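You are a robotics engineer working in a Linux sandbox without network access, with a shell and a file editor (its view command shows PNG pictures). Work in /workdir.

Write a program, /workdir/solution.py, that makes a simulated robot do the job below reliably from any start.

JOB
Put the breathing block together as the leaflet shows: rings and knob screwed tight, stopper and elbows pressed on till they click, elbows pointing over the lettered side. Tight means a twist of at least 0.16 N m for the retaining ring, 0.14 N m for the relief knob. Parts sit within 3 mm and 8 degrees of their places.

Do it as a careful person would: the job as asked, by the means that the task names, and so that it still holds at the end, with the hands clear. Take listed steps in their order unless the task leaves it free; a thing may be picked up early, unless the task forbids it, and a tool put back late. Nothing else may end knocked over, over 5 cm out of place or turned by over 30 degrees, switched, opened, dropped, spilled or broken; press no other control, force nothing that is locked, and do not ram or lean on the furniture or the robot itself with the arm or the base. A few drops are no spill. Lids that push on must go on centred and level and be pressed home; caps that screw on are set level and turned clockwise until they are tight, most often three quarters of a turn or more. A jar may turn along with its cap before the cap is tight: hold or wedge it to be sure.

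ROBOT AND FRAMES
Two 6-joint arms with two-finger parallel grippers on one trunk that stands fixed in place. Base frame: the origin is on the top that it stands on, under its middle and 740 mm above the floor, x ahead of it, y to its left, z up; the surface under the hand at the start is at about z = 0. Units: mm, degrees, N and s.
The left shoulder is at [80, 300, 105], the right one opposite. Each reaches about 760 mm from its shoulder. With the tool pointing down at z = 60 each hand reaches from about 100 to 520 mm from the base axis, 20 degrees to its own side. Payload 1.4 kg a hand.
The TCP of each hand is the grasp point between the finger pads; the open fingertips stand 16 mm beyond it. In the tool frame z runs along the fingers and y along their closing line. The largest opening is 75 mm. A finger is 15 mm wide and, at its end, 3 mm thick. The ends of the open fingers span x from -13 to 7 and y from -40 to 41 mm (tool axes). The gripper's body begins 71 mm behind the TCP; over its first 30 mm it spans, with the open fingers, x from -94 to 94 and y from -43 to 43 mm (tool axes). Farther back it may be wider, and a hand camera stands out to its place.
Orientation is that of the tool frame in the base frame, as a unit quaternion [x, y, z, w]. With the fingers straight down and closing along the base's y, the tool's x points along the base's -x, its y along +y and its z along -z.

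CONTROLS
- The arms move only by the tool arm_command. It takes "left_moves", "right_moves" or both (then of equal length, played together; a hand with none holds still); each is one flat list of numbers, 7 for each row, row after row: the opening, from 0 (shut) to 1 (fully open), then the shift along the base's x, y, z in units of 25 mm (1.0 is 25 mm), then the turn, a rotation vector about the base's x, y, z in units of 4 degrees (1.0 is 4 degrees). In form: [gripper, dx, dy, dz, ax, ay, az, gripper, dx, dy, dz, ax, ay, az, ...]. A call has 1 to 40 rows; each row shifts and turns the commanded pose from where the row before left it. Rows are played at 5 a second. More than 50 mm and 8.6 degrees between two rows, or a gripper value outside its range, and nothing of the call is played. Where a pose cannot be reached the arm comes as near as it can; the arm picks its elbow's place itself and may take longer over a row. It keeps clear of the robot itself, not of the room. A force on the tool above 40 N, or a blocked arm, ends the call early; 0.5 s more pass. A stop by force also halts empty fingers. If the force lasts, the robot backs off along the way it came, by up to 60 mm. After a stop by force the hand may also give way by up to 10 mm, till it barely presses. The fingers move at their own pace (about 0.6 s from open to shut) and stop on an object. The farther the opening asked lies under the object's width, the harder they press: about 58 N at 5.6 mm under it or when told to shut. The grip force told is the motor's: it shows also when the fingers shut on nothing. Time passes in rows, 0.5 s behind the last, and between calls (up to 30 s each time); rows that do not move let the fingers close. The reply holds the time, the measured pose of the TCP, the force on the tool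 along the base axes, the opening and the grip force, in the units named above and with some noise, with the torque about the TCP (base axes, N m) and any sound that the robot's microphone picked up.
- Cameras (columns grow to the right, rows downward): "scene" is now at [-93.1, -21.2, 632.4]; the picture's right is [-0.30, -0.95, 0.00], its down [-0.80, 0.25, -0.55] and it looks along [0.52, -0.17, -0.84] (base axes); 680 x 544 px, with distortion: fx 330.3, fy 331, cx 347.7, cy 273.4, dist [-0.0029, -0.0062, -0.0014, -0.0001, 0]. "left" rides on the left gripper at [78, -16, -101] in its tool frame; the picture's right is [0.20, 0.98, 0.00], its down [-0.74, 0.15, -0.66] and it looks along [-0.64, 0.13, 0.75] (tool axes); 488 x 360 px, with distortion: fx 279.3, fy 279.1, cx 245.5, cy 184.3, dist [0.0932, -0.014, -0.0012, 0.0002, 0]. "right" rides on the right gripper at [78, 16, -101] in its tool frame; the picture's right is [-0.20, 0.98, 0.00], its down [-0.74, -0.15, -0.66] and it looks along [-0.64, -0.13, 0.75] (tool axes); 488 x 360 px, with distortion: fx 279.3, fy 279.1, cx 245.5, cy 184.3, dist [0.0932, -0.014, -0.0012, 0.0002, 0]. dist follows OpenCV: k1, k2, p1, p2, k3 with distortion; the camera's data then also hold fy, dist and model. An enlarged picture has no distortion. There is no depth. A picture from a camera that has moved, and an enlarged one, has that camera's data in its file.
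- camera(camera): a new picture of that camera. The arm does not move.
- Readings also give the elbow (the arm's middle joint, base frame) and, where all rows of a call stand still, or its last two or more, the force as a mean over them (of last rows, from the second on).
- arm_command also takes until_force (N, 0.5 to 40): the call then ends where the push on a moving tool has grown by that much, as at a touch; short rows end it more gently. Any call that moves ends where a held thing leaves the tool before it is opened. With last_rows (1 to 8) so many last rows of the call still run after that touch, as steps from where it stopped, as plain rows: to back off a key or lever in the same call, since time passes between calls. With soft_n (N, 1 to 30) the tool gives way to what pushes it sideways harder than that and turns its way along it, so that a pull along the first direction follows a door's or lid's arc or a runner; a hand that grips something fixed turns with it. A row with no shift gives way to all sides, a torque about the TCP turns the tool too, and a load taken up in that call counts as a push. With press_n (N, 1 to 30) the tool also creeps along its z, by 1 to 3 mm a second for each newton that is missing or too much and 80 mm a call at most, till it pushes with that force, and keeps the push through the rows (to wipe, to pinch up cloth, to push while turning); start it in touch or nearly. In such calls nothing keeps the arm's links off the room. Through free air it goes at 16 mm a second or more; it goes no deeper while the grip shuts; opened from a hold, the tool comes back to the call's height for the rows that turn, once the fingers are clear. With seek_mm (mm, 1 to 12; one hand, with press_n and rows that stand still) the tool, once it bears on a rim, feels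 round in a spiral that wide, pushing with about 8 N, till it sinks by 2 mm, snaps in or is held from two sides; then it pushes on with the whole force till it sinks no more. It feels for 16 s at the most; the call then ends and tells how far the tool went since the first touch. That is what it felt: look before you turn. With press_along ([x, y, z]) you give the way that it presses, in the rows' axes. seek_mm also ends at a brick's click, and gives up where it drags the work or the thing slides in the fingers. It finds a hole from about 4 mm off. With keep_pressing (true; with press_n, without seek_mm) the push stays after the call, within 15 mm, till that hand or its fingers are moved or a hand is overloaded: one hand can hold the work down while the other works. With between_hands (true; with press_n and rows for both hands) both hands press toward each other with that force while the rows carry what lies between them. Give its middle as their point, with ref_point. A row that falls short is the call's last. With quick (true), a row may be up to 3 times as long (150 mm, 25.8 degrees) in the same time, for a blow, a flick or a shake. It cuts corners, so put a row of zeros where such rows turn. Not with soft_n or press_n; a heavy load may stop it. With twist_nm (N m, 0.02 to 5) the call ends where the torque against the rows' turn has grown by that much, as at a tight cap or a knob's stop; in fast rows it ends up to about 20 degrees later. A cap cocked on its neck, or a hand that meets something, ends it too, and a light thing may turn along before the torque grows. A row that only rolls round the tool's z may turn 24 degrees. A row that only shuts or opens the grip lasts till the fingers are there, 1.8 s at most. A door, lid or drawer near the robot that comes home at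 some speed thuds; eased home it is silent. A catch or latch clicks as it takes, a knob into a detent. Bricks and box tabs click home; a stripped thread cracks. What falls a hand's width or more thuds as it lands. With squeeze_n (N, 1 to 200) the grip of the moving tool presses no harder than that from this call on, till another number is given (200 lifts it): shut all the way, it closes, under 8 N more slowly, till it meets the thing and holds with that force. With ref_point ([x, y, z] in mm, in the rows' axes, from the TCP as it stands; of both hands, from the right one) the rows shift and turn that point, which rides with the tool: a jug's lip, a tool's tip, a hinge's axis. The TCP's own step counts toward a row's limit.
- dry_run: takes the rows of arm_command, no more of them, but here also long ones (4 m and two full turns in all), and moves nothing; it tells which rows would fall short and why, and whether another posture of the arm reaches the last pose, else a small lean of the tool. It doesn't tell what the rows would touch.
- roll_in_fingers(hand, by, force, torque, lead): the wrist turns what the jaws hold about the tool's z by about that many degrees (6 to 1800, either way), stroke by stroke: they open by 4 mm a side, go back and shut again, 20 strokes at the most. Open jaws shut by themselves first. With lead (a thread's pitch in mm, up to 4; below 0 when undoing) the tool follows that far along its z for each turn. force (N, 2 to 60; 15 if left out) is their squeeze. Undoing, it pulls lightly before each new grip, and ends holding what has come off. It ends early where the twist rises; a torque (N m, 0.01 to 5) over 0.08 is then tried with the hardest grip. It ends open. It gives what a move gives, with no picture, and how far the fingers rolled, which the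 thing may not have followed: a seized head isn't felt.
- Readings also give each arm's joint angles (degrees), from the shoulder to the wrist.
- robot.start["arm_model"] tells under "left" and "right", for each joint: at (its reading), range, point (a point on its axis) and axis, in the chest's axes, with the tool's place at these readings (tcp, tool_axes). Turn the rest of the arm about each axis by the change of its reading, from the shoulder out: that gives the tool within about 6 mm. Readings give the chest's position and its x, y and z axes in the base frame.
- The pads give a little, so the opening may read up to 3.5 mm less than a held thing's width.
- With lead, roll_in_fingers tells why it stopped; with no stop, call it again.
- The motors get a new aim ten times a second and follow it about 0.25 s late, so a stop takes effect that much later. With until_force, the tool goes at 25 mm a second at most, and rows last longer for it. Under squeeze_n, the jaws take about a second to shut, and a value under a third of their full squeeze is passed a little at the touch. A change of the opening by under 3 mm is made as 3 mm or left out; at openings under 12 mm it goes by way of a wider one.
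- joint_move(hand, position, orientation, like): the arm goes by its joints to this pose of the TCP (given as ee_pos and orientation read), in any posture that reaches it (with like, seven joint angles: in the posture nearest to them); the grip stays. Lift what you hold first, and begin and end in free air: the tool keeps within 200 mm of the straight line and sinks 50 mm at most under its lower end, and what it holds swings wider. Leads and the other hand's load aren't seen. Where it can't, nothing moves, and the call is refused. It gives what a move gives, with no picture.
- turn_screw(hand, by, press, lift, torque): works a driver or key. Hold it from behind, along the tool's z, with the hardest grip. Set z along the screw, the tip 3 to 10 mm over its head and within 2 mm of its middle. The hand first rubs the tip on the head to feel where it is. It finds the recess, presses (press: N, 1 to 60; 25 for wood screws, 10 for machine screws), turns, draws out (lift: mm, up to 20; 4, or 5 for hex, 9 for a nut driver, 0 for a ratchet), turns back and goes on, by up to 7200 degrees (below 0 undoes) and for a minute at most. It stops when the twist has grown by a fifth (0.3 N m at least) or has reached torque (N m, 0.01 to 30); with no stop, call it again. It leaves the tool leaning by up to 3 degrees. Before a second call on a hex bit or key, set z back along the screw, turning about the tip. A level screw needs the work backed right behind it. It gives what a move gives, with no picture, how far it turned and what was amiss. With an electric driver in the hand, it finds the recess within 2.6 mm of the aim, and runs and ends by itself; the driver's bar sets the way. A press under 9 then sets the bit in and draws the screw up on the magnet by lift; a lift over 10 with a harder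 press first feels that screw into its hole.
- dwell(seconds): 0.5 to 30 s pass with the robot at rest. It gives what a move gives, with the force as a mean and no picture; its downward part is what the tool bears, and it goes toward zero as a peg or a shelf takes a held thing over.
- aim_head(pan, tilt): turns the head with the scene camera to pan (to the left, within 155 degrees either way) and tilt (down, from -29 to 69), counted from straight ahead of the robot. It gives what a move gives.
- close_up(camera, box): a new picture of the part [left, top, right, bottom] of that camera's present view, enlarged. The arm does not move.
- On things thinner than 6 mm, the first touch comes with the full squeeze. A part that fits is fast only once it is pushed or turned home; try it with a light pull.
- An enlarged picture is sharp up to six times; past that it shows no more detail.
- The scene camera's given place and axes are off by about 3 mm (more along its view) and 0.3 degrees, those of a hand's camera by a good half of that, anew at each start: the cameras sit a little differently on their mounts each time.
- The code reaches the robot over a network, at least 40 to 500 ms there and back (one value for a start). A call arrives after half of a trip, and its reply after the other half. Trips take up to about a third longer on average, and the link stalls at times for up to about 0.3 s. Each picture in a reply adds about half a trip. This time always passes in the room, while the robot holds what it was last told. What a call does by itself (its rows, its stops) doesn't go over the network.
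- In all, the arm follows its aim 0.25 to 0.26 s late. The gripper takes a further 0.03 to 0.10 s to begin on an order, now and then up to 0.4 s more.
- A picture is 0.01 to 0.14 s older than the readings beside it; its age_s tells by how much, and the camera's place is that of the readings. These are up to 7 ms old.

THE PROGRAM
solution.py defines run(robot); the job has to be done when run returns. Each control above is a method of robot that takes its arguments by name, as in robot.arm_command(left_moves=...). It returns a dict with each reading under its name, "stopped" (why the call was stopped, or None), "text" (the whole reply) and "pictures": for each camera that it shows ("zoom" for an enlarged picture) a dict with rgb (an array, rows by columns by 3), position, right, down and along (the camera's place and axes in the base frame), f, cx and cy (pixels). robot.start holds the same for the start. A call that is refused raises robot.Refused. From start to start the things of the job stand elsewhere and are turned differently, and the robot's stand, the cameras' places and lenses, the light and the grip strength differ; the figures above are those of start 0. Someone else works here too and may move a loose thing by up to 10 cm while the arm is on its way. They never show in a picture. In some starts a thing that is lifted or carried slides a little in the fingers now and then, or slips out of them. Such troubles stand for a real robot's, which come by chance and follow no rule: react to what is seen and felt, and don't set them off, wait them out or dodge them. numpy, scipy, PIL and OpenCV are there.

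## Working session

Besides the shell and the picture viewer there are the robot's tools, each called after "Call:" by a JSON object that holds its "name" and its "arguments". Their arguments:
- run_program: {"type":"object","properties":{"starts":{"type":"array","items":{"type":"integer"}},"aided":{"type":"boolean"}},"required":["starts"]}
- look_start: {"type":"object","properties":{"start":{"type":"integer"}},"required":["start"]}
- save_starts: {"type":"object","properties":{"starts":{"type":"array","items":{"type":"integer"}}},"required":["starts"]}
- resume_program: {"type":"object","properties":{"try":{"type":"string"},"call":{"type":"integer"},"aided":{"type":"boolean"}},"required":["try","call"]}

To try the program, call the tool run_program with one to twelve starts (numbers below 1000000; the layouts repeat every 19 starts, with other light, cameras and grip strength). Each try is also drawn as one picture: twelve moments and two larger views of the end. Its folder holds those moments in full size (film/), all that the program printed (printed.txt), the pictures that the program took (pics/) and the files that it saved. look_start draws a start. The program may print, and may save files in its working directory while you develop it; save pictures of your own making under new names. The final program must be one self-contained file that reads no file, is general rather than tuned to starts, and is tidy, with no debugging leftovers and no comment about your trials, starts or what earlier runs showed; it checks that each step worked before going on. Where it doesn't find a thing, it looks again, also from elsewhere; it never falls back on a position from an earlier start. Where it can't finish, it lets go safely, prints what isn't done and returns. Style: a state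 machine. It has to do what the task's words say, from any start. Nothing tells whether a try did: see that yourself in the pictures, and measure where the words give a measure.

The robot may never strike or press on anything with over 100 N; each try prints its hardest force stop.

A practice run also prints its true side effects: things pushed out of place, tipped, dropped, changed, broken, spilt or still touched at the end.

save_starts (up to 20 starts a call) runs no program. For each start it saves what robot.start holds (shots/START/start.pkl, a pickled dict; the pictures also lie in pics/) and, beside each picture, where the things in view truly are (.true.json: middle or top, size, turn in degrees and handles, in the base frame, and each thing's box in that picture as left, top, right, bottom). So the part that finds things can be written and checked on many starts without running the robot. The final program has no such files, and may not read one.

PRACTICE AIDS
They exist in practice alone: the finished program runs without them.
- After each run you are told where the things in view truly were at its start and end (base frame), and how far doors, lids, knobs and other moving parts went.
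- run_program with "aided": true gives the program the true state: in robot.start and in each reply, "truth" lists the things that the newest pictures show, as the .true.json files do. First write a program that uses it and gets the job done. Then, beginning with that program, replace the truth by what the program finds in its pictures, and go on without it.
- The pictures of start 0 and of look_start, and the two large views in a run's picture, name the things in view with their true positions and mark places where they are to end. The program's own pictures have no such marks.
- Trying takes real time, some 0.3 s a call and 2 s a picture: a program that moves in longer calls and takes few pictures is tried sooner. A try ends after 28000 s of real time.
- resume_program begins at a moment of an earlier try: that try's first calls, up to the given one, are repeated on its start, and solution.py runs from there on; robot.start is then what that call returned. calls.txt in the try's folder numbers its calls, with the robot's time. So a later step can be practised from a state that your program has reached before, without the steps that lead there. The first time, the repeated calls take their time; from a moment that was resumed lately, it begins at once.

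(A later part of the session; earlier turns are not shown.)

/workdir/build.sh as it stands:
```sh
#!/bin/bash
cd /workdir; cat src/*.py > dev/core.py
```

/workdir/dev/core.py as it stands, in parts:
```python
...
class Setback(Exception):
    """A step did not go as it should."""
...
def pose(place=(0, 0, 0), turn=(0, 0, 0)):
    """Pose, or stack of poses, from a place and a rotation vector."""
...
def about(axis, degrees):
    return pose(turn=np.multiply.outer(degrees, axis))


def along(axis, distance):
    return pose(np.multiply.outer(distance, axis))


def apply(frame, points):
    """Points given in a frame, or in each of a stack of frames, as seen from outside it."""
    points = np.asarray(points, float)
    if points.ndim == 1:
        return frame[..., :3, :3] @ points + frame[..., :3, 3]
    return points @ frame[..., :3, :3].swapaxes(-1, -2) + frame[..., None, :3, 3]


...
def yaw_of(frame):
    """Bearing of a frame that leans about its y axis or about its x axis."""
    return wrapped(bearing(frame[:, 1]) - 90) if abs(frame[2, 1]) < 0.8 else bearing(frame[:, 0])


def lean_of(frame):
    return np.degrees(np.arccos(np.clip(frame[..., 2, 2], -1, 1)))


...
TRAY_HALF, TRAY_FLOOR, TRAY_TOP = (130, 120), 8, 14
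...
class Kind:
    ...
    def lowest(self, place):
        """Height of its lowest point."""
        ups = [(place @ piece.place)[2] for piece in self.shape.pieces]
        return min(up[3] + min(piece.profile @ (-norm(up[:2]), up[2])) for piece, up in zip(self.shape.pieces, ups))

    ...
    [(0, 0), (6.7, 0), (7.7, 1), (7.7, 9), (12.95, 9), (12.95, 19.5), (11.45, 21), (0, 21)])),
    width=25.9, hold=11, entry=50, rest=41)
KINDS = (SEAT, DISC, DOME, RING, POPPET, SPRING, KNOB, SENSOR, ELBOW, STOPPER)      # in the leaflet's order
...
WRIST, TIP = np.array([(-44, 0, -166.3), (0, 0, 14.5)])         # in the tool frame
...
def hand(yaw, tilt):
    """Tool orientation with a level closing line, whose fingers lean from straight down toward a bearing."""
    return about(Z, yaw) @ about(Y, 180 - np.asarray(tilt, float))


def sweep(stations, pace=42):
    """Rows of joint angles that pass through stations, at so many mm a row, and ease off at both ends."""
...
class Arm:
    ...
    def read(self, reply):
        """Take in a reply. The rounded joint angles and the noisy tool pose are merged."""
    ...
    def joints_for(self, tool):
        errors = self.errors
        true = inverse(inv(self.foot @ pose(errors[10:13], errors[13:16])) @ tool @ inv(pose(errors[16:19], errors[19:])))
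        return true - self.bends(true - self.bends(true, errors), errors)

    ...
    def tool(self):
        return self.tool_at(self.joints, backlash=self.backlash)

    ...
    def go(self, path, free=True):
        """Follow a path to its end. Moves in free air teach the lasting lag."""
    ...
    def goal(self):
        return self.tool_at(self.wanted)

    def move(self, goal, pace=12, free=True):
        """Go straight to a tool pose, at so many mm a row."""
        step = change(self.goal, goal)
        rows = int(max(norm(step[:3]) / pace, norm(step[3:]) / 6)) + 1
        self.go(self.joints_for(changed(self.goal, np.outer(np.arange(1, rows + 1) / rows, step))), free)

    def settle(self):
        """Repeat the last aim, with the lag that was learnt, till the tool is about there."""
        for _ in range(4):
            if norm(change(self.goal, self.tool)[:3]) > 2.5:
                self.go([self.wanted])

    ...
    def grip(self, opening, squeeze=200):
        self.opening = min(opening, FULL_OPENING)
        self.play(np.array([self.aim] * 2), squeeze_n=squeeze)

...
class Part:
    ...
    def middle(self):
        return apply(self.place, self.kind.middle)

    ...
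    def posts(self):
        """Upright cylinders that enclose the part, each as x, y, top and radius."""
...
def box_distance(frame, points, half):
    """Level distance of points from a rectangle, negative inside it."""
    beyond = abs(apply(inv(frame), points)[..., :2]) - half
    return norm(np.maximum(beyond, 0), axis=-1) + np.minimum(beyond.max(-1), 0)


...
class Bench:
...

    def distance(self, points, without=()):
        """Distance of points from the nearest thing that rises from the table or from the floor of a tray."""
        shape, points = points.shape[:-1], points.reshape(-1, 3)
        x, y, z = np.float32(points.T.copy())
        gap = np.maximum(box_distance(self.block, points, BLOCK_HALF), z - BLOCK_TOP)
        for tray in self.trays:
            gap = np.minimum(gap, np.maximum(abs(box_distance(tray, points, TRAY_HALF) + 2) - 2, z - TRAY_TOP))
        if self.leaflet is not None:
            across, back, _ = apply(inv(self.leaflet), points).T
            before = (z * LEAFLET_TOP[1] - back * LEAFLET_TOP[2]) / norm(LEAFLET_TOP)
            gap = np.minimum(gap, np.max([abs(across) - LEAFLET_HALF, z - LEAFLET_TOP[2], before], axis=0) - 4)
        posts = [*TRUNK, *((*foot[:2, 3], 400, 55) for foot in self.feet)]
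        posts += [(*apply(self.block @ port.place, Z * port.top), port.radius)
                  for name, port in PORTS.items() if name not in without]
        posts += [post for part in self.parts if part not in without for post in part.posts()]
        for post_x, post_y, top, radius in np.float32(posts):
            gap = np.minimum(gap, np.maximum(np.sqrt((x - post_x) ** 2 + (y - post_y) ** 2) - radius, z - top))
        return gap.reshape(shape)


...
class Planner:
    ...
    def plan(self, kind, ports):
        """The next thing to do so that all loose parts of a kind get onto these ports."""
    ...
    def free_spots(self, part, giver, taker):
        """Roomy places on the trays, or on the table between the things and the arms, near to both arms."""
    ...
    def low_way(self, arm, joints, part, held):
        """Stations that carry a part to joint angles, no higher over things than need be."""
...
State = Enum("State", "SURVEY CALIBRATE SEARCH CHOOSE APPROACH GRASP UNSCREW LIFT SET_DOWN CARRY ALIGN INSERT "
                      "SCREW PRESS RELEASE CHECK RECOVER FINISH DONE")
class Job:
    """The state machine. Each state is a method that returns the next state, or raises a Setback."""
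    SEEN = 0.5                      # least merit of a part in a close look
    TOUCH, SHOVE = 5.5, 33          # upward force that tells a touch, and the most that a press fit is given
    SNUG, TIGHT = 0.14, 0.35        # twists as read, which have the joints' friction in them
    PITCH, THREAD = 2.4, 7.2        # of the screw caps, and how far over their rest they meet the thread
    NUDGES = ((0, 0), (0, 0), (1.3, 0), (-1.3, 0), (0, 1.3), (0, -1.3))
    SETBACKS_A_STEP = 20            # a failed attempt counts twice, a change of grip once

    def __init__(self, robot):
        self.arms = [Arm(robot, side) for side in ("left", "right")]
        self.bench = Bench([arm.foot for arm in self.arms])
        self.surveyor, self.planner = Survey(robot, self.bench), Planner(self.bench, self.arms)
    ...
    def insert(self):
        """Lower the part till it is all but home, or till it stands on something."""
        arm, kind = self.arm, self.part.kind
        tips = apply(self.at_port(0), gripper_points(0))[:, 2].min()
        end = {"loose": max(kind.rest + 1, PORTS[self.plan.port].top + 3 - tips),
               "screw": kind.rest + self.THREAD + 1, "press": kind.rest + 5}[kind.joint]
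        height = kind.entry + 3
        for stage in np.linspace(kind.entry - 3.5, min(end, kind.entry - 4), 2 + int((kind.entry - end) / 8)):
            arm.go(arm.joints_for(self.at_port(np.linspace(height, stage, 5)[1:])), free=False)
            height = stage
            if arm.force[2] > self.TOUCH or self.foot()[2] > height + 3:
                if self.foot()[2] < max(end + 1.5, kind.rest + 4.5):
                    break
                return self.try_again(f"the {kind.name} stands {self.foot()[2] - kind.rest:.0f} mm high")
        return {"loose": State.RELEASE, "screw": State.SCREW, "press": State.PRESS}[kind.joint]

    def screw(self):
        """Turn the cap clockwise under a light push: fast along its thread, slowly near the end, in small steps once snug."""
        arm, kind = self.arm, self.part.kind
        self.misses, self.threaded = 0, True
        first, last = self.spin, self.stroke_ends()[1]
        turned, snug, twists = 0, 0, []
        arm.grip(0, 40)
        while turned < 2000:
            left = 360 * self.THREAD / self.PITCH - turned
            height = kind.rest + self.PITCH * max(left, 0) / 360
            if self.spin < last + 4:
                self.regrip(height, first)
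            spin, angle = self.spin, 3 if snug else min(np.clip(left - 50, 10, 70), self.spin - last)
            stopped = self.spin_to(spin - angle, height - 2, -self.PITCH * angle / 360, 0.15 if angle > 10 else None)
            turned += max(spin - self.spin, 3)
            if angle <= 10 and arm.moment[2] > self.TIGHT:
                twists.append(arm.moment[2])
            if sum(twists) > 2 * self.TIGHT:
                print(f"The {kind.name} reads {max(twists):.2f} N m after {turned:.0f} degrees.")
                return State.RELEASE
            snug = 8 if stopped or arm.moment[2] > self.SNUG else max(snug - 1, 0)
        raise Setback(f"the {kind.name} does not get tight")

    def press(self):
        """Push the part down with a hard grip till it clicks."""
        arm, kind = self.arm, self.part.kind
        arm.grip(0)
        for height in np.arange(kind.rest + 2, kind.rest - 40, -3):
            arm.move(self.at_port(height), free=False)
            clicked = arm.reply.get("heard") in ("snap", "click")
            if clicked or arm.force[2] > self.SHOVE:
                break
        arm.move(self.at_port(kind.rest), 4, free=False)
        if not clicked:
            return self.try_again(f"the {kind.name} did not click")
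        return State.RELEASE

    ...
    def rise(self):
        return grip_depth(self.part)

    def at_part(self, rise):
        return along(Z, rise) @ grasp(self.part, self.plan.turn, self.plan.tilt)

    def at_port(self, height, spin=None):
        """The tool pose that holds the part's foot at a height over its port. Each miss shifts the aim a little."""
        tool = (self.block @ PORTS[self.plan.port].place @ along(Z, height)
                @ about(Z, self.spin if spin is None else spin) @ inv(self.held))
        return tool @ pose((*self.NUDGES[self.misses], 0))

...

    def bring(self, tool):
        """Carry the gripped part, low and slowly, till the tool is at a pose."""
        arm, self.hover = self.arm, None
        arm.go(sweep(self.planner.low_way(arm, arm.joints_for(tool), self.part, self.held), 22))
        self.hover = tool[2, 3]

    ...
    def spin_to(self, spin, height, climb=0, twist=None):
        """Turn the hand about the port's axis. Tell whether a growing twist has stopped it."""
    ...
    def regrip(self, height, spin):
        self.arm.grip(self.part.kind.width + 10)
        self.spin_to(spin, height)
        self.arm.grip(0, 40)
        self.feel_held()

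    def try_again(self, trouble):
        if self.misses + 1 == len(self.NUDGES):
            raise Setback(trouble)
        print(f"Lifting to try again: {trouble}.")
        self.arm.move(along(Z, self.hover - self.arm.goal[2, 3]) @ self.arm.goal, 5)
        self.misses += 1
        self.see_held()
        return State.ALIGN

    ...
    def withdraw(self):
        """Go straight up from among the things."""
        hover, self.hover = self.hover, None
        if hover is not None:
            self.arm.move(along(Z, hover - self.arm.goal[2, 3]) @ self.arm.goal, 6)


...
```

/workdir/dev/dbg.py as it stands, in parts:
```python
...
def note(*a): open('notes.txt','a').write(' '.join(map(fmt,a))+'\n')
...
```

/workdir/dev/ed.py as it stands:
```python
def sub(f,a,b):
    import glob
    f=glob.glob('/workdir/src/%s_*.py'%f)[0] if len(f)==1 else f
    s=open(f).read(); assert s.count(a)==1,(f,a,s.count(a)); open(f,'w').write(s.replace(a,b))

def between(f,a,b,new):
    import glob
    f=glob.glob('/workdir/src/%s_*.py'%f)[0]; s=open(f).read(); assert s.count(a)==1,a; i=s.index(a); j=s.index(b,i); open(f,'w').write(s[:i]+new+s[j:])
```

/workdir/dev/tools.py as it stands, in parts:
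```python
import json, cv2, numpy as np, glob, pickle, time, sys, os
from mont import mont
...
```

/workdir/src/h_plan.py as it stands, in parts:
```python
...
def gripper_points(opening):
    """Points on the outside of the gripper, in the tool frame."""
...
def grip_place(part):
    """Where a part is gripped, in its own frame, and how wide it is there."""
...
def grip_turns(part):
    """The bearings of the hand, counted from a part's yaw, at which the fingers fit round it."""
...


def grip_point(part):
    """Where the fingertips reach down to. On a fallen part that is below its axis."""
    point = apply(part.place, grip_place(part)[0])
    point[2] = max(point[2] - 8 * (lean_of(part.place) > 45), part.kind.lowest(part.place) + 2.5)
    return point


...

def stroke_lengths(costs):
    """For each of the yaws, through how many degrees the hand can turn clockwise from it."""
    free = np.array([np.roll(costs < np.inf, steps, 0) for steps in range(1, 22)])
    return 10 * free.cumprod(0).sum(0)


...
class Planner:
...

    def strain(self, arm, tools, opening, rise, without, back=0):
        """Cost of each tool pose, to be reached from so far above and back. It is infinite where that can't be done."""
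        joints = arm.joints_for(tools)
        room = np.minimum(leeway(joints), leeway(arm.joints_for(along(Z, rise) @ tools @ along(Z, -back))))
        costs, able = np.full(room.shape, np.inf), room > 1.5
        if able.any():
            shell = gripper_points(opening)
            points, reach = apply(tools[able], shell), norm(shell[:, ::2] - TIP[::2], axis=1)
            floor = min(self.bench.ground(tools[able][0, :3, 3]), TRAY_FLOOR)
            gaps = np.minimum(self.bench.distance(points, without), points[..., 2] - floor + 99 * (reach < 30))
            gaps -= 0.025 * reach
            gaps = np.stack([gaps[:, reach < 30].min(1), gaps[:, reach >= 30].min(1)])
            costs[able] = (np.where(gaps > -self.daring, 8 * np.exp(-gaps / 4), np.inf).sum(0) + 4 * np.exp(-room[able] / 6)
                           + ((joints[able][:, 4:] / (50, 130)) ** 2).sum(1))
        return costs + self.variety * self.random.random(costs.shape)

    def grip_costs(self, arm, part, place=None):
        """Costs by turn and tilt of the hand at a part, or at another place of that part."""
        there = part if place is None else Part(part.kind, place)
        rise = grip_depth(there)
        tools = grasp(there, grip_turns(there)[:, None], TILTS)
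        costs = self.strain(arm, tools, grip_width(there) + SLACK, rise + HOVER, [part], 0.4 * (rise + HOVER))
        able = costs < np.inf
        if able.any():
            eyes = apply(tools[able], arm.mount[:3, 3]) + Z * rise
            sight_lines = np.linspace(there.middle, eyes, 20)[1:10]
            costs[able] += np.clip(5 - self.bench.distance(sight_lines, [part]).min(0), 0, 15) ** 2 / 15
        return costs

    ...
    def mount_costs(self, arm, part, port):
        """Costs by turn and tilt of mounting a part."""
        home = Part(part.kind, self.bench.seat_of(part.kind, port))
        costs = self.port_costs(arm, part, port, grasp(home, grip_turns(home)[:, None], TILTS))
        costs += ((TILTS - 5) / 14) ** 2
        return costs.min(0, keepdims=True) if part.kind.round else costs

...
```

```bash
cd /workdir && cat > tmp/e29.py <<'E'
import sys; sys.path.insert(0,'dev')
from ed import sub, between
s=open('src/h_plan.py').read()
a=s.index('def grip_point(part):'); b=s.index('def stroke_lengths')
open('src/h_plan.py','w').write(s[:a]+s[b:])
sub('h','''    def strain(self, arm,''','''    def grip_point(self, part):
        """Where the fingertips reach down to: below the axis of a fallen part, but not down to a tray's rim beside it."""
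        place, width = grip_place(part)
        point = apply(part.place, place)
        pinches = point + apply(about(Z, yaw_of(part.place) + grip_turns(part)), Y * (width / 2 + 3))
        cramped = part.middle[2] > TRAY_TOP and self.bench.rim_distance(pinches).min() < 4
        floor = max(part.kind.lowest(part.place), cramped * TRAY_TOP)
        point[2] = max(point[2] - 8 * (lean_of(part.place) > 45), floor + 2.5)
        return point

    def grip_depth(self, part):
        """How far the fingertips reach down past the top of a part."""
        return max(post[2] for post in part.posts()) - self.grip_point(part)[2]

    def grasp(self, part, turn, tilt):
        """The tool pose that grips a part, or a stack of them."""
        turn, tilt = np.broadcast_arrays(turn, tilt)
        corner = 7.3 * abs(np.sin(np.radians(tilt - 15)))       # by which the fingertip's lower corner leads
        tips = self.grip_point(part) + np.multiply.outer(corner, Z)
        return pose(tips) @ hand(yaw_of(part.place) + turn, tilt) @ pose(-TIP)

    def strain(self, arm,''')
sub('h','rise = grip_depth(there)','rise = self.grip_depth(there)')
sub('h','tools = grasp(there','tools = self.grasp(there')
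sub('h','port, grasp(home','port, self.grasp(home')
sub('i','return grip_depth(self.part)','return self.planner.grip_depth(self.part)')
sub('i','@ grasp(self.part','@ self.planner.grasp(self.part')
sub('f','''        for tray in self.trays:
            gap = np.minimum(gap, np.maximum(abs(box_distance(tray, points, TRAY_HALF) + 2) - 2, z - TRAY_TOP))
''','''        gap = np.minimum(gap, np.maximum(self.rim_distance(points), z - TRAY_TOP))
''')
sub('f','''    def distance(self, points''','''    def rim_distance(self, points):
        """Level distance of points from the nearest rim of a tray."""
        return np.min([abs(box_distance(tray, points, TRAY_HALF) + 2) - 2 for tray in self.trays], axis=0, initial=np.inf)

    def distance(self, points''')
sub('d','width=25.9, hold=11','width=25.9, hold=13.5')
sub('i','''        tips = apply(self.at_port(0), gripper_points(0))[:, 2].min()
''','')
sub('i','.top + 3 - tips),','.top + 3 - self.tips()),')
sub('i','''    def bring(self, tool):''','''    def tips(self):
        """Height of the fingertips over the foot of the gripped part."""
        return apply(inv(self.held), gripper_points(0))[:, 2].min()

    def bring(self, tool):''')
sub('i','''        self.spin_to(spin, height)
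        self.arm.grip(0, 40)''','''        self.held = self.held @ along(Z, self.tips() - self.part.kind.hold)
        self.spin_to(spin, height)
        self.arm.settle()
        self.arm.grip(0, 40)''')
sub('i','''    SNUG, TIGHT = 0.14, 0.35        # twists as read''','''    SNUG, TIGHT, FIRM = 0.14, 0.28, 0.5     # twists as read''')
sub('i','if sum(twists) > 2 * self.TIGHT:','if len(twists) > 10 or max(twists, default=0) > self.FIRM:')
sub('i','''        if not clicked:
            return self.try_again(f"the {kind.name} did not click")
''','''        if not clicked:
            return self.try_again(f"the {kind.name} did not click", 2)
''')
sub('i','''    def try_again(self, trouble):
        if self.misses + 1 == len(self.NUDGES):''','''    def try_again(self, trouble, tries=len(NUDGES)):
        if self.misses + 1 >= tries:''')
E
python3 tmp/e29.py && ./build.sh && timeout 500 python3 tmp/pl1.py | cut -c1-260; grep -h -B12 -A12 'held thing left' runs/02*/notes.txt | cut -c1-150 | grep -v mounted | head -120
```

```text
0 3s seat>R10:1 seat>R15:1 disc>R15:1 disc>R22:5 dome>R12:1 dome>R12:1 ring>R7:3 ring>R12:4 popp>R27:4 spri>R17:3 knob>R-10:8 sens>R15:2 sens>R17:2 elbo>R17:4 elbo>R25:6 stop>R20:2
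1 6s seat>R10:1 seat>R12:1 disc>R12:1 disc>R10:1 dome>R10:1 dome>L15:1 ring>R7:4 ring>L12:5 popp>R15:1 spri>R17:1 knob>R10:4 sens>R12:1 sens>R27:3 elbo>R12:1 elbo>L20:2 stop_R47:40 stop~R-35:13 stop>R10:1
2 6s seat>R10:1 seat>R20:2 disc>R12:1 disc>L22:5 dome>R12:1 dome>L22:2 ring>R7:3 ring>L25:8 popp>L15:1 spri>L15:1 knob>R12:4 sens>L17:2 sens>R12:2 elbo~L12:7 elbo>R12:1 elbo~R22:10 elbo>R15:2 stop>R12:1
3 4s seat>R12:1 seat>R17:1 disc>R20:5 disc>R42:10 dome>R12:1 dome>R20:2 ring>R12:4 ring>R27:8 popp>R20:2 spri>R15:1 knob>R27:6 sens>R20:2 sens>L20:2 elbo>R20:5 elbo~R37:9 elbo>L25:3 stop~R52:10 stop>R7:1
4 5s seat>R12:1 seat>L12:1 disc>R12:1 disc>L12:2 dome>R12:1 dome>L12:1 ring>R5:3 ring>L5:3 popp>L15:1 spri>L17:1 knob>R22:7 sens>R10:1 sens~L50:15 sens>L12:1 elbo>L12:1 elbo>R12:2 stop>R12:2
5 5s seat>L12:1 seat>R15:2 disc>L12:1 disc>R15:1 dome>R12:1 dome>L17:1 ring>R5:3 ring>L17:6 popp>L15:1 spri>L15:1 knob>R10:3 sens>R15:1 sens~L47:15 sens>L12:1 elbo>L15:1 elbo>R17:2 stop>R12:1
6 4s seat>R15:1 seat>R10:2 disc>R10:1 disc>L17:1 dome>R10:1 dome>R15:1 ring>R5:3 ring>R25:6 popp>L20:1 spri>L20:2 knob>R7:3 sens>R10:0 sens>L25:3 elbo>R5:2 elbo>L27:3 stop>R10:2
7 3s seat>R10:1 seat>R10:1 disc>R10:1 disc>R20:2 dome>R10:1 dome>R12:1 ring>R7:3 ring>R12:4 popp>R15:1 spri>R12:1 knob>R10:4 sens>R12:1 sens>R17:1 elbo>R15:2 elbo>R22:3 stop>R12:2
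8 3s seat>L10:1 seat>R12:1 disc>L10:0 disc>R12:1 dome>L10:1 dome>R15:1 ring>L5:3 ring>R10:4 popp>L20:2 spri>L20:2 knob>R10:4 sens>L12:1 sens>R12:2 elbo>R10:2 elbo>L5:2 stop>R10:1
9 4s seat>R12:1 seat>L15:1 disc>R12:1 disc>L15:1 dome>R12:1 dome>L17:1 ring>R5:4 ring>L15:6 popp>L15:1 spri>L15:1 knob>R7:3 sens>R10:1 sens>L12:1 elbo>L15:2 elbo>R10:3 stop>R5:2
10 9s seat>R12:1 seat>L15:1 disc>R10:0 disc>L17:1 dome>R12:1 dome>R17:1 ring>R7:3 ring>L15:6 popp>R25:2 spri>L37:6 knob>R7:3 sens>L12:1 sens>R5:4 elbo~R7:8 elbo>R10:1 elbo~L20:10 elbo>L12:3 stop_R5:32 stop~R50:11 stop>R7:1
11 3s seat>R12:1 seat>L17:2 disc>R12:1 disc>L17:1 dome>R12:1 dome>L17:1 ring>R5:4 ring>L17:6 popp>L25:3 spri>L25:3 knob>R10:3 sens>L10:1 sens>R10:1 elbo>L12:1 elbo>R15:2 stop>R7:1
12 4s seat>R10:1 seat>L12:1 disc>R10:1 disc>L15:2 dome>R10:1 dome>L17:1 ring>R5:3 ring>L10:5 popp>L15:1 spri>L15:1 knob>R7:3 sens>L12:1 sens>R10:1 elbo>R10:2 elbo>L15:4 stop>R12:1
13 9s seat>L12:1 seat>R10:1 disc>R10:1 disc>L15:2 dome>R12:1 dome>L12:1 ring>R2:3 ring>L5:4 popp_L22:44 popp~L50:18 popp>L10:0 spri>L12:1 knob>R7:5 sens>L10:1 sens~R47:18 sens>R12:1 elbo>L7:3 elbo~R7:8 elbo>R15:2 stop>R15:1
14 8s seat>R10:1 seat>R10:1 disc>R10:0 disc>R15:1 dome>R10:1 dome>R12:1 ring>R7:3 ring>R12:4 popp>R15:1 spri>L22:2 knob>R7:3 sens>R10:2 sens~L50:16 sens>R12:1 elbo>R17:1 elbo~R12:8 elbo>R10:2 stop>R10:2
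15 3s seat>R10:1 seat>R10:1 disc>R10:0 disc>R10:1 dome>R10:1 dome>R12:1 ring>R5:3 ring>R7:3 popp>R17:3 spri>R20:4 knob>R-7:5 sens>R10:1 sens>R10:1 elbo>R15:4 elbo>R17:5 stop>R10:1
16 5s seat>R10:1 seat>L20:2 disc>R10:0 disc>R10:1 dome>R10:1 dome>R12:1 ring>R7:3 ring>R15:4 popp>R12:1 spri>R20:2 knob>R7:3 sens>R10:1 sens>L15:1 elbo>L22:4 elbo~R12:8 elbo>R10:2 stop~R0:11 stop>R10:1
17 4s seat>L10:1 seat>L17:2 disc>L12:1 disc>R17:5 dome>L10:1 dome>R20:2 ring>L7:3 ring>L22:6 popp>L15:2 spri>L15:1 knob>R20:6 sens>R12:1 sens>L25:3 elbo>L10:2 elbo~R10:8 elbo>R12:1 stop>R12:1
18 4s seat>R10:1 seat>R12:1 disc>R10:1 disc>R12:1 dome>R12:1 dome>L17:1 ring>R17:4 ring>R22:8 popp>R30:3 spri>R37:7 knob>R10:3 sens>R10:1 sens>L12:1 elbo>L17:2 elbo>R10:3 stop>R10:1
  block [292.7 -118.4] 6.94 2 True views 3 weak [('port stopper', 0.68, 90, None)] lack []
CHOOSE call 689 t 1385.30 real 2268 cpu 226 mb 307
  PLAN port stopper right cost 12.03 at [315.7 -367.3 21.0] turn 0 tilt -42.50 None lean 89.95 [420.0 -460.0 18.5] 0.00
APPROACH call 689 t 1385.30 real 2269 cpu 227 mb 307
  part 1.10 [-0.9 -4.1 2.8 -0.9 0.3 -0.3] #170
  part 1.06 [-0.3 -0.5 -0.2 -0.0 0.0 -0.0] #171
GRASP call 693 t 1396.40 real 2276 cpu 227 mb 307
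    miss [0.6 -0.1 0.2] z 41.74 F [0.9 1.1 0.9] w 36.80  
    miss [-0.2 0.9 6.9] z 31.93 F [3.3 -4.9 14.7] w 36.80  
    miss [-0.2 1.3 9.4] z 31.51 F [1.7 -3.9 17.2] w 36.80  
    miss [-3.2 3.3 10.0] z 32.15 F [-0.8 -5.4 16.5] w 22.00  
LIFT call 697 t 1402.20 real 2281 cpu 227 mb 307
    miss [0.2 0.5 -0.0] z 52.93 F [0.2 0.0 -0.6] w 0.00 stopped in row 5 (right hand): the held thing left the tool; the commanded pose is now the mea
>> LIFT: stopped in row 5 (right hand): the held thing left the tool; the commanded pose is now the measured one
RECOVER call 698 t 1403.90 real 2283 cpu 227 mb 307
SURVEY call 700 t 1406.40 real 2284 cpu 227 mb 307
  block [292.7 -118.4] 6.94 2 True views 3 weak [('port stopper', 0.69, 90, None)] lack []
CHOOSE call 704 t 1413.10 real 2293 cpu 229 mb 307
  PLAN port stopper right cost 14.02 at [296.3 -360.3 21.0] turn 0 tilt -40.00 None lean 89.91 [420.0 -460.0 18.5] 0.00
APPROACH call 704 t 1413.10 real 2293 cpu 229 mb 307
  part 0.99 [-1.1 -3.7 2.4 -0.8 0.2 -0.3] #172
  part 1.02 [-0.2 -0.8 -0.1 -0.1 0.0 0.0] #173
GRASP call 708 t 1423.90 real 2301 cpu 229 mb 307
    miss [0.4 -0.1 0.2] z 41.34 F [-0.1 0.5 1.5] w 37.10  
--
  PLAN relief knob right cost 3.50 at [417.7 -231.3 24.6] turn 0 tilt 10.00 relief lean 0.00
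APPROACH call 457 t 1081.30 real 1752 cpu 270 mb 307
  part 1.12 [-0.3 -0.7 -1.8 0.7 0.5 0.0] #112
  part 0.94 [-0.4 0.7 -0.3 -0.0 0.1 0.0] #113
GRASP call 461 t 1110.10 real 1772 cpu 270 mb 307
    miss [0.5 -0.7 -0.2] z 34.90 F [0.3 -0.9 1.8] w 54.70  
    miss [0.3 -0.3 0.1] z 24.28 F [-0.2 -1.2 0.8] w 54.70  
    miss [0.9 -0.3 -0.1] z 21.07 F [0.6 0.7 1.6] w 54.70  
    miss [0.5 -0.4 -1.0] z 20.13 F [-4.3 -1.0 0.6] w 42.90  
LIFT call 465 t 1116.40 real 1778 cpu 271 mb 307
  held 1.07 0.44 1.06 1.06 [0.9 -0.3 55.6 -0.0 -169.9 -0.1] w 42.90 #114
CARRY call 467 t 1118.50 real 1783 cpu 271 mb 307
    miss [0.2 -0.5 0.0] z 198.38 F [0.8 0.7 1.0] w 27.80 stopped in row 15 (right hand): the held thing left the tool; the commanded pose is now the m
>> CARRY: stopped in row 15 (right hand): the held thing left the tool; the commanded pose is now the measured one
RECOVER call 468 t 1122.70 real 1789 cpu 271 mb 307
SET_DOWN call 468 t 1122.70 real 1789 cpu 271 mb 307
    miss [-0.1 -1.3 -0.2] z 36.37 F [-0.8 0.7 1.0] w 0.00  
    miss [-0.4 -1.1 0.3] z 28.88 F [0.5 0.3 1.7] w 0.00  
    miss [-0.1 -0.8 -0.1] z 26.52 F [-0.5 -0.4 0.8] w 0.00  
    miss [0.1 -0.9 -0.0] z 25.09 F [0.1 -0.3 1.2] w 0.00  
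    miss [0.8 -0.8 -0.3] z 23.31 F [0.6 0.2 1.7] w 0.00  
    miss [0.2 -0.8 -0.1] z 22.04 F [0.1 -0.6 1.0] w 0.00  
    miss [0.4 -0.8 -0.5] z 20.05 F [-0.1 -0.2 0.9] w 0.00  
    miss [0.5 -0.8 -0.2] z 18.88 F [-0.2 -0.2 1.0] w 0.00  
    miss [-0.4 -0.7 -0.8] z 16.76 F [-0.3 0.3 2.3] w 0.00  
    miss [0.0 -0.7 -0.1] z 15.98 F [0.1 -0.6 1.7] w 0.00  
--
  block [311.3 73.1] -40.99 2 True views 3 weak [] lack []
CHOOSE call 469 t 798.90 real 1188 cpu 48 mb 307
  PLAN relief knob right cost 5.86 at [325.3 -222.3 24.4] turn 20 tilt 17.50 relief lean 0.00
APPROACH call 469 t 798.90 real 1188 cpu 48 mb 307
  part 1.14 [-1.4 -1.2 0.1 0.3 0.2 0.0] #111
  part 1.14 [-0.3 0.1 -0.1 -0.0 0.0 -0.0] #112
GRASP call 473 t 808.80 real 1195 cpu 48 mb 307
    miss [-0.2 0.2 -0.2] z 36.69 F [-0.4 0.2 1.6] w 54.50  
    miss [0.3 0.2 -1.2] z 24.69 F [-1.3 -0.3 1.6] w 54.50  
    miss [0.3 0.1 -1.4] z 21.49 F [-0.1 -0.1 1.4] w 54.50  
    miss [0.0 0.3 -2.7] z 20.17 F [0.8 -0.4 0.9] w 42.80  
LIFT call 477 t 814.20 real 1199 cpu 48 mb 307
    miss [-0.1 0.4 -0.0] z 62.85 F [1.0 0.3 0.2] w 21.80 stopped in row 7 (right hand): the held thing left the tool; the commanded pose is now the me
>> LIFT: stopped in row 7 (right hand): the held thing left the tool; the commanded pose is now the measured one
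RECOVER call 478 t 816.90 real 1204 cpu 48 mb 307
SET_DOWN call 479 t 817.80 real 1204 cpu 48 mb 307
    miss [-0.3 -0.7 -0.9] z 33.72 F [0.1 -0.3 0.9] w 0.00  
    miss [-0.4 -0.6 -1.2] z 25.43 F [1.0 0.8 0.8] w 0.00  
    miss [0.6 -0.2 -0.4] z 24.27 F [-0.6 0.0 1.7] w 0.00  
    miss [-0.9 -0.3 -1.0] z 22.16 F [1.0 1.2 1.4] w 0.00  
    miss [-0.2 0.2 -0.6] z 21.08 F [0.0 -0.3 1.4] w 0.00  
    miss [-0.4 -0.2 -0.1] z 20.01 F [-0.1 -0.1 1.9] w 0.00  
    miss [0.2 0.2 -0.1] z 18.54 F [0.4 0.5 0.5] w 0.00  
    miss [-0.1 0.2 -0.1] z 17.04 F [-1.2 -0.7 0.1] w 0.00  
    miss [-0.2 0.3 -0.0] z 15.62 F [0.1 -1.2 1.1] w 0.00  
    miss [-0.2 0.5 0.5] z 14.64 F [0.2 -1.0 1.1] w 0.00  
```

```bash
cd /workdir && cat > tmp/e30.py <<'E'
import sys; sys.path.insert(0,'dev')
from ed import sub, between
sub('i','''        if self.held is not None and arm.width > 3 and not self.threaded:
            self.withdraw()
            self.plan.port, self.misses, self.fumbles = None, 0, self.fumbles + 1
            for spot in islice(self.planner.free_spots(part, arm, arm), self.fumbles - 1, None):
                self.plan.stand = Part(part.kind, pose(spot, Z * yaw_of(part.place)))
                return State.SET_DOWN
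''','''        if self.held is not None and not self.threaded:
            self.withdraw()
            arm.grip(0, 20)
            spots = list(self.planner.free_spots(part, arm, arm))[self.fumbles:]
            if arm.width > 3 and spots:
                self.plan.port, self.misses, self.fumbles = None, 0, self.fumbles + 1
                self.plan.stand = Part(part.kind, pose(spots[0], Z * yaw_of(part.place)))
                return State.SET_DOWN
''')
E
python3 tmp/e30.py && ./build.sh && cat > dev/inject.py <<'E'
"""Practice only: lets parts go on purpose, to exercise the recovery states."""
from dbg import *
import dbg
RNG=[None]; LEFT={'carry':3,'align':1,'screw':1}
def drop(self,where):
    a=self.arm; note('>> INJECT',where,self.part.kind.name,apply(a.tool@self.held,self.part.kind.middle)); LEFT[where]-=1
    a.grip(a.width+14); a.move(along(Z,25)@a.goal); a.grip(0,20)
    if self.hover is not None: self.hover=max(self.hover,a.goal[2,3])
    raise Setback('dropped')
_bring=Job.bring
def bring(self,tool):
    r=RNG[0]
    if LEFT['carry'] and r.random()<.17:
        a,self.hover=self.arm,None
        path=sweep(self.planner.low_way(a,a.joints_for(tool),self.part,self.held),22)
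        a.go(path[:r.integers(2,len(path)+1)]); drop(self,'carry')
    _bring(self,tool)
Job.bring=bring
_align=Job.align
def align(self):
    if LEFT['align'] and RNG[0].random()<.05: drop(self,'align')
    return _align(self)
Job.align=align
_regrip=Job.regrip
def regrip(self,*a):
    if ST[0]=='screw' and LEFT['screw'] and RNG[0].random()<.04:
        LEFT['screw']-=1; note('>> INJECT screw'); raise Setback('interrupted')
    _regrip(self,*a)
Job.regrip=regrip
def run(robot):
    RNG[0]=np.random.default_rng(int(robot.start['pictures']['scene']['rgb'].sum()))
    dbg.run(robot)
E
cat > solution.py <<'E'
import sys; sys.path.insert(0,'/workdir/dev')
from inject import run
E
```

```text
(no output)
```

Call:
{"name": "run_program", "arguments": {"starts": [38,44,46,47,49,50,56,53]}}

```text
start 38: the program ran to its end; ended at 1390 s after 807 calls; force stops 0; side effects: none; picture: runs/025_start38/film.png
truly, at the start (base frame, mm): breathing block middle [303.0, -230.0, 31.0], turned -180.0 degrees; valve seat middle [411.0, -41.0, 29.0], turned -40.0 degrees; valve disc middle [357.0, 151.0, 14.0], turned 49.0 degrees; valve dome middle [337.0, -43.0, 27.0], turned -77.0 degrees; flow sensor middle [364.0, 98.0, 22.0], turned -33.0 degrees; valve seat middle [360.0, -423.0, 29.0], turned -172.0 degrees; valve disc middle [498.0, -481.0, 14.0], turned -149.0 degrees; valve dome middle [424.0, -426.0, 27.0], turned -89.0 degrees; flow sensor middle [371.0, -599.0, 22.0], turned 115.0 degrees; relief poppet middle [451.0, 105.0, 16.0], turned 177.0 degrees; relief spring middle [247.0, 112.0, 23.0], turned -146.0 degrees; retaining ring middle [319.0, 40.0, 16.0], turned -77.0 degrees; hose elbow middle [302.0, 115.0, 27.0], turned -77.0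 degrees; retaining ring middle [375.0, -506.0, 16.0], turned -2.0 degrees; hose elbow middle [429.0, -580.0, 27.0], turned 121.0 degrees; relief knob middle [513.0, -418.0, 24.0], turned -24.0 degrees
truly, at the end (base frame, mm): breathing block middle [303.0, -230.0, 31.0], turned -180.0 degrees; valve seat middle [384.0, -260.0, 61.0], turned -80.0 degrees; valve disc middle [384.0, -259.0, 72.0], turned -148.0 degrees; valve dome middle [303.0, -261.0, 69.0], turned -117.0 degrees; valve seat middle [303.0, -260.0, 61.0], turned -151.0 degrees; valve disc middle [256.0, -321.0, 6.0], turned 57.0 degrees; valve dome middle [384.0, -260.0, 69.0], turned -61.0 degrees; flow sensor middle [303.0, -188.0, 54.0], turned 143.0 degrees; retaining ring middle [385.0, -260.0, 55.0], turned -87.0 degrees; hose elbow middle [385.0, -177.0, 59.0], turned 180.0 degrees; retaining ring middle [303.0, -260.0, 55.0], turned 67.0 degrees; hose elbow middle [303.0, -177.0, 59.0], turned 180.0 degrees; relief knob middle [221.0, -260.0, 66.0], turned -47.0 degrees; port stopper middle [220.0, -188.0, 52.0], turned 155.0 degrees

start 44: the program ran to its end; ended at 740 s after 262 calls; force stops 0; side effects: none; picture: runs/025_start44/film.png
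truly, at the start (base frame, mm): breathing block middle [292.0, -134.0, 31.0], turned 24.0 degrees; valve seat middle [275.0, 109.0, 29.0], turned -108.0 degrees; valve disc middle [298.0, 154.0, 14.0], turned 164.0 degrees; valve dome middle [360.0, 54.0, 27.0], turned -3.0 degrees; flow sensor middle [309.0, 220.0, 22.0], turned -23.0 degrees; valve seat middle [199.0, -329.0, 29.0], turned -108.0 degrees; valve dome middle [305.0, -539.0, 27.0], turned -110.0 degrees; relief poppet middle [433.0, 129.0, 24.0], turned 115.0 degrees; relief spring middle [450.0, 212.0, 23.0], turned 9.0 degrees; retaining ring middle [367.0, 155.0, 16.0], turned 152.0 degrees; hose elbow middle [349.0, 280.0, 27.0], turned 58.0 degrees; retaining ring middle [226.0, -448.0, 16.0], turned -106.0 degrees; hose elbow middle [199.0, -536.0, 27.0], turned -10.0 degrees; relief knob middle [278.0, -367.0, 24.0], turned 143.0 degrees; port stopper middle [379.0, -360.0, 19.0], turned 159.0 degrees; block valve tray middle [372.0, 161.0, 7.0], turned -108.0 degrees
truly, at the end (base frame, mm): breathing block middle [292.0, -134.0, 31.0], turned 24.0 degrees; valve seat middle [252.0, -48.0, 16.0], turned 125.0 degrees; valve disc middle [298.0, 154.0, 14.0], turned 164.0 degrees; valve dome middle [360.0, 54.0, 27.0], turned -3.0 degrees; flow sensor middle [309.0, 220.0, 22.0], turned -23.0 degrees; valve seat middle [280.0, -106.0, 61.0], turned -4.0 degrees; valve disc middle [175.0, -405.0, 14.0], turned -108.0 degrees; valve dome middle [305.0, -539.0, 27.0], turned -110.0 degrees; flow sensor middle [304.0, -474.0, 22.0], turned -124.0 degrees; relief poppet middle [433.0, 129.0, 24.0], turned 115.0 degrees; relief spring middle [450.0, 212.0, 23.0], turned 9.0 degrees; retaining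 ring middle [367.0, 155.0, 16.0], turned 152.0 degrees; hose elbow middle [349.0, 280.0, 27.0], turned 58.0 degrees; retaining ring middle [226.0, -448.0, 16.0], turned -106.0 degrees; hose elbow middle [199.0, -536.0, 27.0], turned -10.0 degrees; relief knob middle [278.0, -367.0, 24.0], turned 143.0 degrees

start 46: the program ran to its end; ended at 782 s after 308 calls; force stops 0; side effects: none; picture: runs/025_start46/film.png
truly, at the start (base frame, mm): breathing block middle [308.0, -13.0, 31.0], turned -55.0 degrees; valve seat middle [288.0, 234.0, 29.0], turned -94.0 degrees; valve disc middle [294.0, 314.0, 14.0], turned -94.0 degrees; valve dome middle [364.0, 229.0, 27.0], turned -94.0 degrees; flow sensor middle [459.0, 363.0, 22.0], turned 163.0 degrees; valve seat middle [268.0, -224.0, 29.0], turned -92.0 degrees; valve disc middle [261.0, -378.0, 14.0], turned 169.0 degrees; valve dome middle [344.0, -226.0, 27.0], turned -92.0 degrees; flow sensor middle [527.0, -283.0, 14.0], turned 94.0 degrees; relief poppet middle [423.0, 195.0, 24.0], turned 95.0 degrees; relief spring middle [469.0, 191.0, 23.0], turned 107.0 degrees; retaining ring middle [372.0, 313.0, 16.0], turned -94.0 degrees; hose elbow middle [328.0, 399.0, 27.0], turned 180.0 degrees; retaining ring middle [354.0, -299.0, 16.0], turned -1.0 degrees; hose elbow middle [363.0, -423.0, 27.0], turned -13.0 degrees; relief knob middle [421.0, -237.0, 24.0], turned -92.0 degrees
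truly, at the end (base frame, mm): breathing block middle [308.0, -13.0, 31.0], turned -55.0 degrees; valve seat middle [286.0, 71.0, 61.0], turned -130.0 degrees; valve disc middle [286.0, 71.0, 72.0], turned -139.0 degrees; valve dome middle [364.0, 229.0, 27.0], turned -94.0 degrees; flow sensor middle [459.0, 363.0, 22.0], turned 163.0 degrees; valve seat middle [333.0, 5.0, 61.0], turned -57.0 degrees; valve disc middle [373.0, -153.0, 6.0], turned -157.0 degrees; valve dome middle [344.0, -226.0, 27.0], turned -92.0 degrees; flow sensor middle [527.0, -283.0, 14.0], turned 94.0 degrees; relief poppet middle [423.0, 195.0, 24.0], turned 95.0 degrees; relief spring middle [469.0, 191.0, 23.0], turned 107.0 degrees; retaining ring middle [372.0, 313.0, 16.0], turned -94.0 degrees; hose elbow middle [328.0, 399.0, 27.0], turned 180.0 degrees; retaining ring middle [354.0, -299.0, 16.0], turned -1.0 degrees; hose elbow middle [363.0, -423.0, 27.0], turned -13.0 degrees; relief knob middle [421.0, -237.0, 24.0], turned -92.0 degrees

start 47: the program ran to its end; ended at 1261 s after 429 calls; force stops 0; side effects: none; picture: runs/025_start47/film.png
truly, at the start (base frame, mm): breathing block middle [306.0, -48.0, 31.0], turned -168.0 degrees; valve seat middle [234.0, 135.0, 29.0], turned -88.0 degrees; valve disc middle [231.0, 215.0, 14.0], turned -88.0 degrees; valve dome middle [310.0, 137.0, 27.0], turned -88.0 degrees; flow sensor middle [228.0, 297.0, 22.0], turned -88.0 degrees; valve seat middle [248.0, -261.0, 29.0], turned -86.0 degrees; valve disc middle [270.0, -365.0, 14.0], turned 164.0 degrees; flow sensor middle [430.0, -400.0, 22.0], turned 42.0 degrees; relief poppet middle [413.0, 178.0, 24.0], turned 108.0 degrees;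 relief spring middle [402.0, 235.0, 23.0], turned -99.0 degrees; retaining ring middle [309.0, 222.0, 16.0], turned -88.0 degrees; hose elbow middle [386.0, 300.0, 27.0], turned -35.0 degrees; retaining ring middle [332.0, -340.0, 16.0], turned -86.0 degrees; hose elbow middle [370.0, -439.0, 27.0], turned -29.0 degrees; relief knob middle [402.0, -258.0, 24.0], turned -86.0 degrees; port stopper middle [242.0, -183.0, 11.0], turned 74.0 degrees
truly, at the end (base frame, mm): breathing block middle [306.0, -48.0, 31.0], turned -168.0 degrees; valve seat middle [393.0, -62.0, 61.0], turned -167.0 degrees; valve disc middle [312.0, -77.0, 72.0], turned -156.0 degrees; valve dome middle [313.0, -77.0, 69.0], turned -97.0 degrees; flow sensor middle [228.0, 297.0, 22.0], turned -88.0 degrees; valve seat middle [312.0, -77.0, 61.0], turned -54.0 degrees; valve disc middle [393.0, -61.0, 72.0], turned -169.0 degrees; valve dome middle [281.0, -403.0, 28.0], turned -3.0 degrees; flow sensor middle [430.0, -400.0, 22.0], turned 42.0 degrees; relief poppet middle [413.0, 178.0, 24.0], turned 108.0 degrees; relief spring middle [402.0, 235.0, 23.0], turned -99.0 degrees; retaining ring middle [309.0, 222.0, 16.0], turned -88.0 degrees; hose elbow middle [386.0, 300.0, 27.0], turned -35.0 degrees; retaining ring middle [332.0, -340.0, 16.0], turned -86.0 degrees; hose elbow middle [370.0, -439.0, 27.0], turned -29.0 degrees; relief knob middle [407.0, -262.0, 24.0], turned -86.0 degrees

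start 49: the program ran to its end; ended at 951 s after 420 calls; force stops 0; side effects: none; picture: runs/025_start49/film.png
truly, at the start (base frame, mm): breathing block middle [351.0, -42.0, 31.0], turned -109.0 degrees; valve seat middle [478.0, 203.0, 29.0], turned 81.0 degrees; valve disc middle [337.0, 306.0, 14.0], turned -44.0 degrees; valve dome middle [499.0, 351.0, 27.0], turned 10.0 degrees; flow sensor middle [311.0, 247.0, 22.0], turned 27.0 degrees; valve seat middle [265.0, -261.0, 29.0], turned -98.0 degrees; valve disc middle [260.0, -321.0, 14.0], turned -78.0 degrees; valve dome middle [330.0, -277.0, 27.0], turned 91.0 degrees; relief poppet middle [359.0, 184.0, 24.0], turned 170.0 degrees; relief spring middle [412.0, 217.0, 23.0], turned -142.0 degrees; retaining ring middle [397.0, 285.0, 16.0], turned -100.0 degrees; hose elbow middle [422.0, 376.0, 27.0], turned -33.0 degrees; retaining ring middle [330.0, -356.0, 16.0], turned -98.0 degrees; hose elbow middle [413.0, -437.0, 27.0], turned 174.0 degrees; relief knob middle [416.0, -290.0, 24.0], turned -98.0 degrees; block valve tray middle [394.0, 281.0, 7.0], turned -100.0 degrees
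truly, at the end (base frame, mm): breathing block middle [351.0, -42.0, 31.0], turned -109.0 degrees; valve seat middle [406.0, 26.0, 61.0], turned 62.0 degrees; valve disc middle [405.0, 26.0, 72.0], turned -68.0 degrees; valve dome middle [499.0, 351.0, 27.0], turned 10.0 degrees; flow sensor middle [311.0, 247.0, 22.0], turned 27.0 degrees; valve seat middle [379.0, -51.0, 61.0], turned -60.0 degrees; valve disc middle [146.0, -102.0, 6.0], turned 154.0 degrees; valve dome middle [333.0, -278.0, 27.0], turned 89.0 degrees; flow sensor middle [242.0, -456.0, 22.0], turned 31.0 degrees; relief poppet middle [359.0, 184.0, 24.0], turned 170.0 degrees; relief spring middle [412.0, 217.0, 23.0], turned -142.0 degrees; retaining ring middle [397.0, 285.0, 16.0], turned -100.0 degrees; hose elbow middle [422.0, 376.0, 27.0], turned -33.0 degrees; retaining ring middle [330.0, -356.0, 16.0], turned -98.0 degrees; hose elbow middle [413.0, -437.0, 27.0], turned 174.0 degrees; relief knob middle [416.0, -290.0, 24.0], turned -98.0 degrees

start 50: the program ran to its end; ended at 1969 s after 939 calls; force stops 0; side effects: none; picture: runs/025_start50/film.png
truly, at the start (base frame, mm): breathing block middle [284.0, -42.0, 31.0], turned 131.0 degrees; valve seat middle [306.0, 154.0, 29.0], turned -103.0 degrees; valve disc middle [390.0, 110.0, 14.0], turned -26.0 degrees; valve dome middle [506.0, 296.0, 27.0], turned 123.0 degrees; flow sensor middle [465.0, 205.0, 22.0], turned 63.0 degrees; valve seat middle [329.0, -402.0, 29.0], turned -121.0 degrees; valve disc middle [198.0, -339.0, 14.0], turned -71.0 degrees; valve dome middle [229.0, -267.0, 27.0], turned 180.0 degrees; flow sensor middle [305.0, -227.0, 22.0], turned -9.0 degrees; relief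 poppet middle [468.0, 87.0, 24.0], turned 16.0 degrees; relief spring middle [508.0, 229.0, 23.0], turned -158.0 degrees; retaining ring middle [401.0, 220.0, 16.0], turned -103.0 degrees; hose elbow middle [401.0, 302.0, 27.0], turned -25.0 degrees; retaining ring middle [267.0, -338.0, 16.0], turned -94.0 degrees; relief knob middle [348.0, -267.0, 24.0], turned -94.0 degrees; port stopper middle [344.0, -349.0, 19.0], turned -94.0 degrees
truly, at the end (base frame, mm): breathing block middle [285.0, -42.0, 31.0], turned 132.0 degrees; valve seat middle [263.0, -62.0, 61.0], turned -121.0 degrees; valve disc middle [263.0, -62.0, 72.0], turned 13.0 degrees; valve dome middle [263.0, -62.0, 69.0], turned 65.0 degrees; valve seat middle [318.0, -123.0, 61.0], turned -69.0 degrees; valve disc middle [318.0, -122.0, 72.0], turned 32.0 degrees; valve dome middle [318.0, -123.0, 69.0], turned -112.0 degrees; retaining ring middle [263.0, -62.0, 55.0], turned -59.0 degrees; hose elbow middle [324.0, -7.0, 59.0], turned 133.0 degrees; retaining ring middle [318.0, -123.0, 55.0], turned -60.0 degrees; hose elbow middle [379.0, -67.0, 59.0], turned 133.0 degrees; relief knob middle [207.0, -1.0, 66.0], turned -29.0 degrees; port stopper middle [261.0, 47.0, 52.0], turned -32.0 degrees

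start 56: the program ran to its end; ended at 1647 s after 857 calls; force stops 0; side effects: none; picture: runs/025_start56/film.png
truly, at the start (base frame, mm): breathing block middle [335.0, -138.0, 31.0], turned -78.0 degrees; valve seat middle [224.0, 40.0, 29.0], turned -75.0 degrees; valve disc middle [203.0, 117.0, 14.0], turned -75.0 degrees; valve dome middle [364.0, 109.0, 27.0], turned 31.0 degrees; flow sensor middle [182.0, 196.0, 22.0], turned -75.0 degrees; valve seat middle [307.0, -361.0, 29.0], turned 46.0 degrees; valve dome middle [375.0, -327.0, 27.0], turned 136.0 degrees; flow sensor middle [379.0, -454.0, 22.0], turned -84.0 degrees; relief poppet middle [325.0, 195.0, 24.0], turned -154.0 degrees; relief spring middle [318.0, 246.0, 23.0], turned -22.0 degrees; retaining ring middle [277.0, 143.0, 16.0], turned -75.0 degrees; hose elbow middle [258.0, 217.0, 27.0], turned -75.0 degrees; retaining ring middle [473.0, -512.0, 16.0], turned -82.0 degrees; relief knob middle [449.0, -353.0, 24.0], turned -85.0 degrees; port stopper middle [437.0, -432.0, 19.0], turned -90.0 degrees; block fittings tray middle [377.0, -431.0, 7.0], turned -85.0 degrees
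truly, at the end (base frame, mm): breathing block middle [334.0, -138.0, 31.0], turned -78.0 degrees; valve seat middle [347.0, -52.0, 61.0], turned -92.0 degrees; valve disc middle [346.0, -52.0, 72.0], turned -102.0 degrees; valve dome middle [347.0, -52.0, 69.0], turned -9.0 degrees; valve seat middle [363.0, -132.0, 61.0], turned 67.0 degrees; valve disc middle [364.0, -132.0, 72.0], turned -35.0 degrees; valve dome middle [364.0, -132.0, 69.0], turned 167.0 degrees; flow sensor middle [293.0, -147.0, 54.0], turned -62.0 degrees; retaining ring middle [364.0, -132.0, 55.0], turned -43.0 degrees; hose elbow middle [266.0, -68.0, 59.0], turned -79.0 degrees; retaining ring middle [347.0, -52.0, 55.0], turned 134.0 degrees; hose elbow middle [283.0, -149.0, 59.0], turned -78.0 degrees; relief knob middle [380.0, -213.0, 66.0], turned -62.0 degrees; port stopper middle [310.0, -227.0, 52.0], turned -59.0 degrees

start 53: the program ran to its end; ended at 1707 s after 947 calls; force stops 0; side effects: none; picture: runs/025_start53/film.png
truly, at the start (base frame, mm): breathing block middle [287.0, -311.0, 31.0], turned 163.0 degrees; valve seat middle [236.0, -102.0, 29.0], turned -106.0 degrees; valve disc middle [321.0, -136.0, 14.0], turned -8.0 degrees; valve dome middle [407.0, -102.0, 27.0], turned -122.0 degrees; flow sensor middle [280.0, 20.0, 22.0], turned 44.0 degrees; valve seat middle [137.0, -515.0, 29.0], turned -109.0 degrees; valve disc middle [148.0, -672.0, 14.0], turned -34.0 degrees; valve dome middle [209.0, -540.0, 27.0], turned -109.0 degrees; flow sensor middle [282.0, -606.0, 22.0], turned 32.0 degrees; relief poppet middle [434.0, -1.0, 24.0], turned -118.0 degrees; relief spring middle [441.0, 43.0, 23.0], turned -162.0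 degrees; retaining ring middle [334.0, -41.0, 16.0], turned -106.0 degrees; hose elbow middle [360.0, 51.0, 27.0], turned -78.0 degrees; retaining ring middle [138.0, -600.0, 16.0], turned 155.0 degrees; hose elbow middle [237.0, -711.0, 27.0], turned -51.0 degrees; relief knob middle [270.0, -548.0, 24.0], turned 172.0 degrees
truly, at the end (base frame, mm): breathing block middle [288.0, -311.0, 31.0], turned 163.0 degrees; valve seat middle [356.0, -364.0, 61.0], turned -141.0 degrees; valve disc middle [278.0, -340.0, 72.0], turned -85.0 degrees; valve dome middle [356.0, -364.0, 69.0], turned -137.0 degrees; valve seat middle [278.0, -340.0, 61.0], turned -96.0 degrees; valve disc middle [357.0, -364.0, 72.0], turned 26.0 degrees; valve dome middle [279.0, -340.0, 69.0], turned -65.0 degrees; flow sensor middle [301.0, -271.0, 54.0], turned 73.0 degrees; retaining ring middle [279.0, -340.0, 55.0], turned -176.0 degrees; hose elbow middle [382.0, -285.0, 59.0], turned 162.0 degrees; retaining ring middle [357.0, -364.0, 55.0], turned -69.0 degrees; hose elbow middle [303.0, -261.0, 59.0], turned 163.0 degrees; relief knob middle [200.0, -315.0, 66.0], turned 113.0 degrees; port stopper middle [222.0, -246.0, 52.0], turned -5.0 degrees
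```

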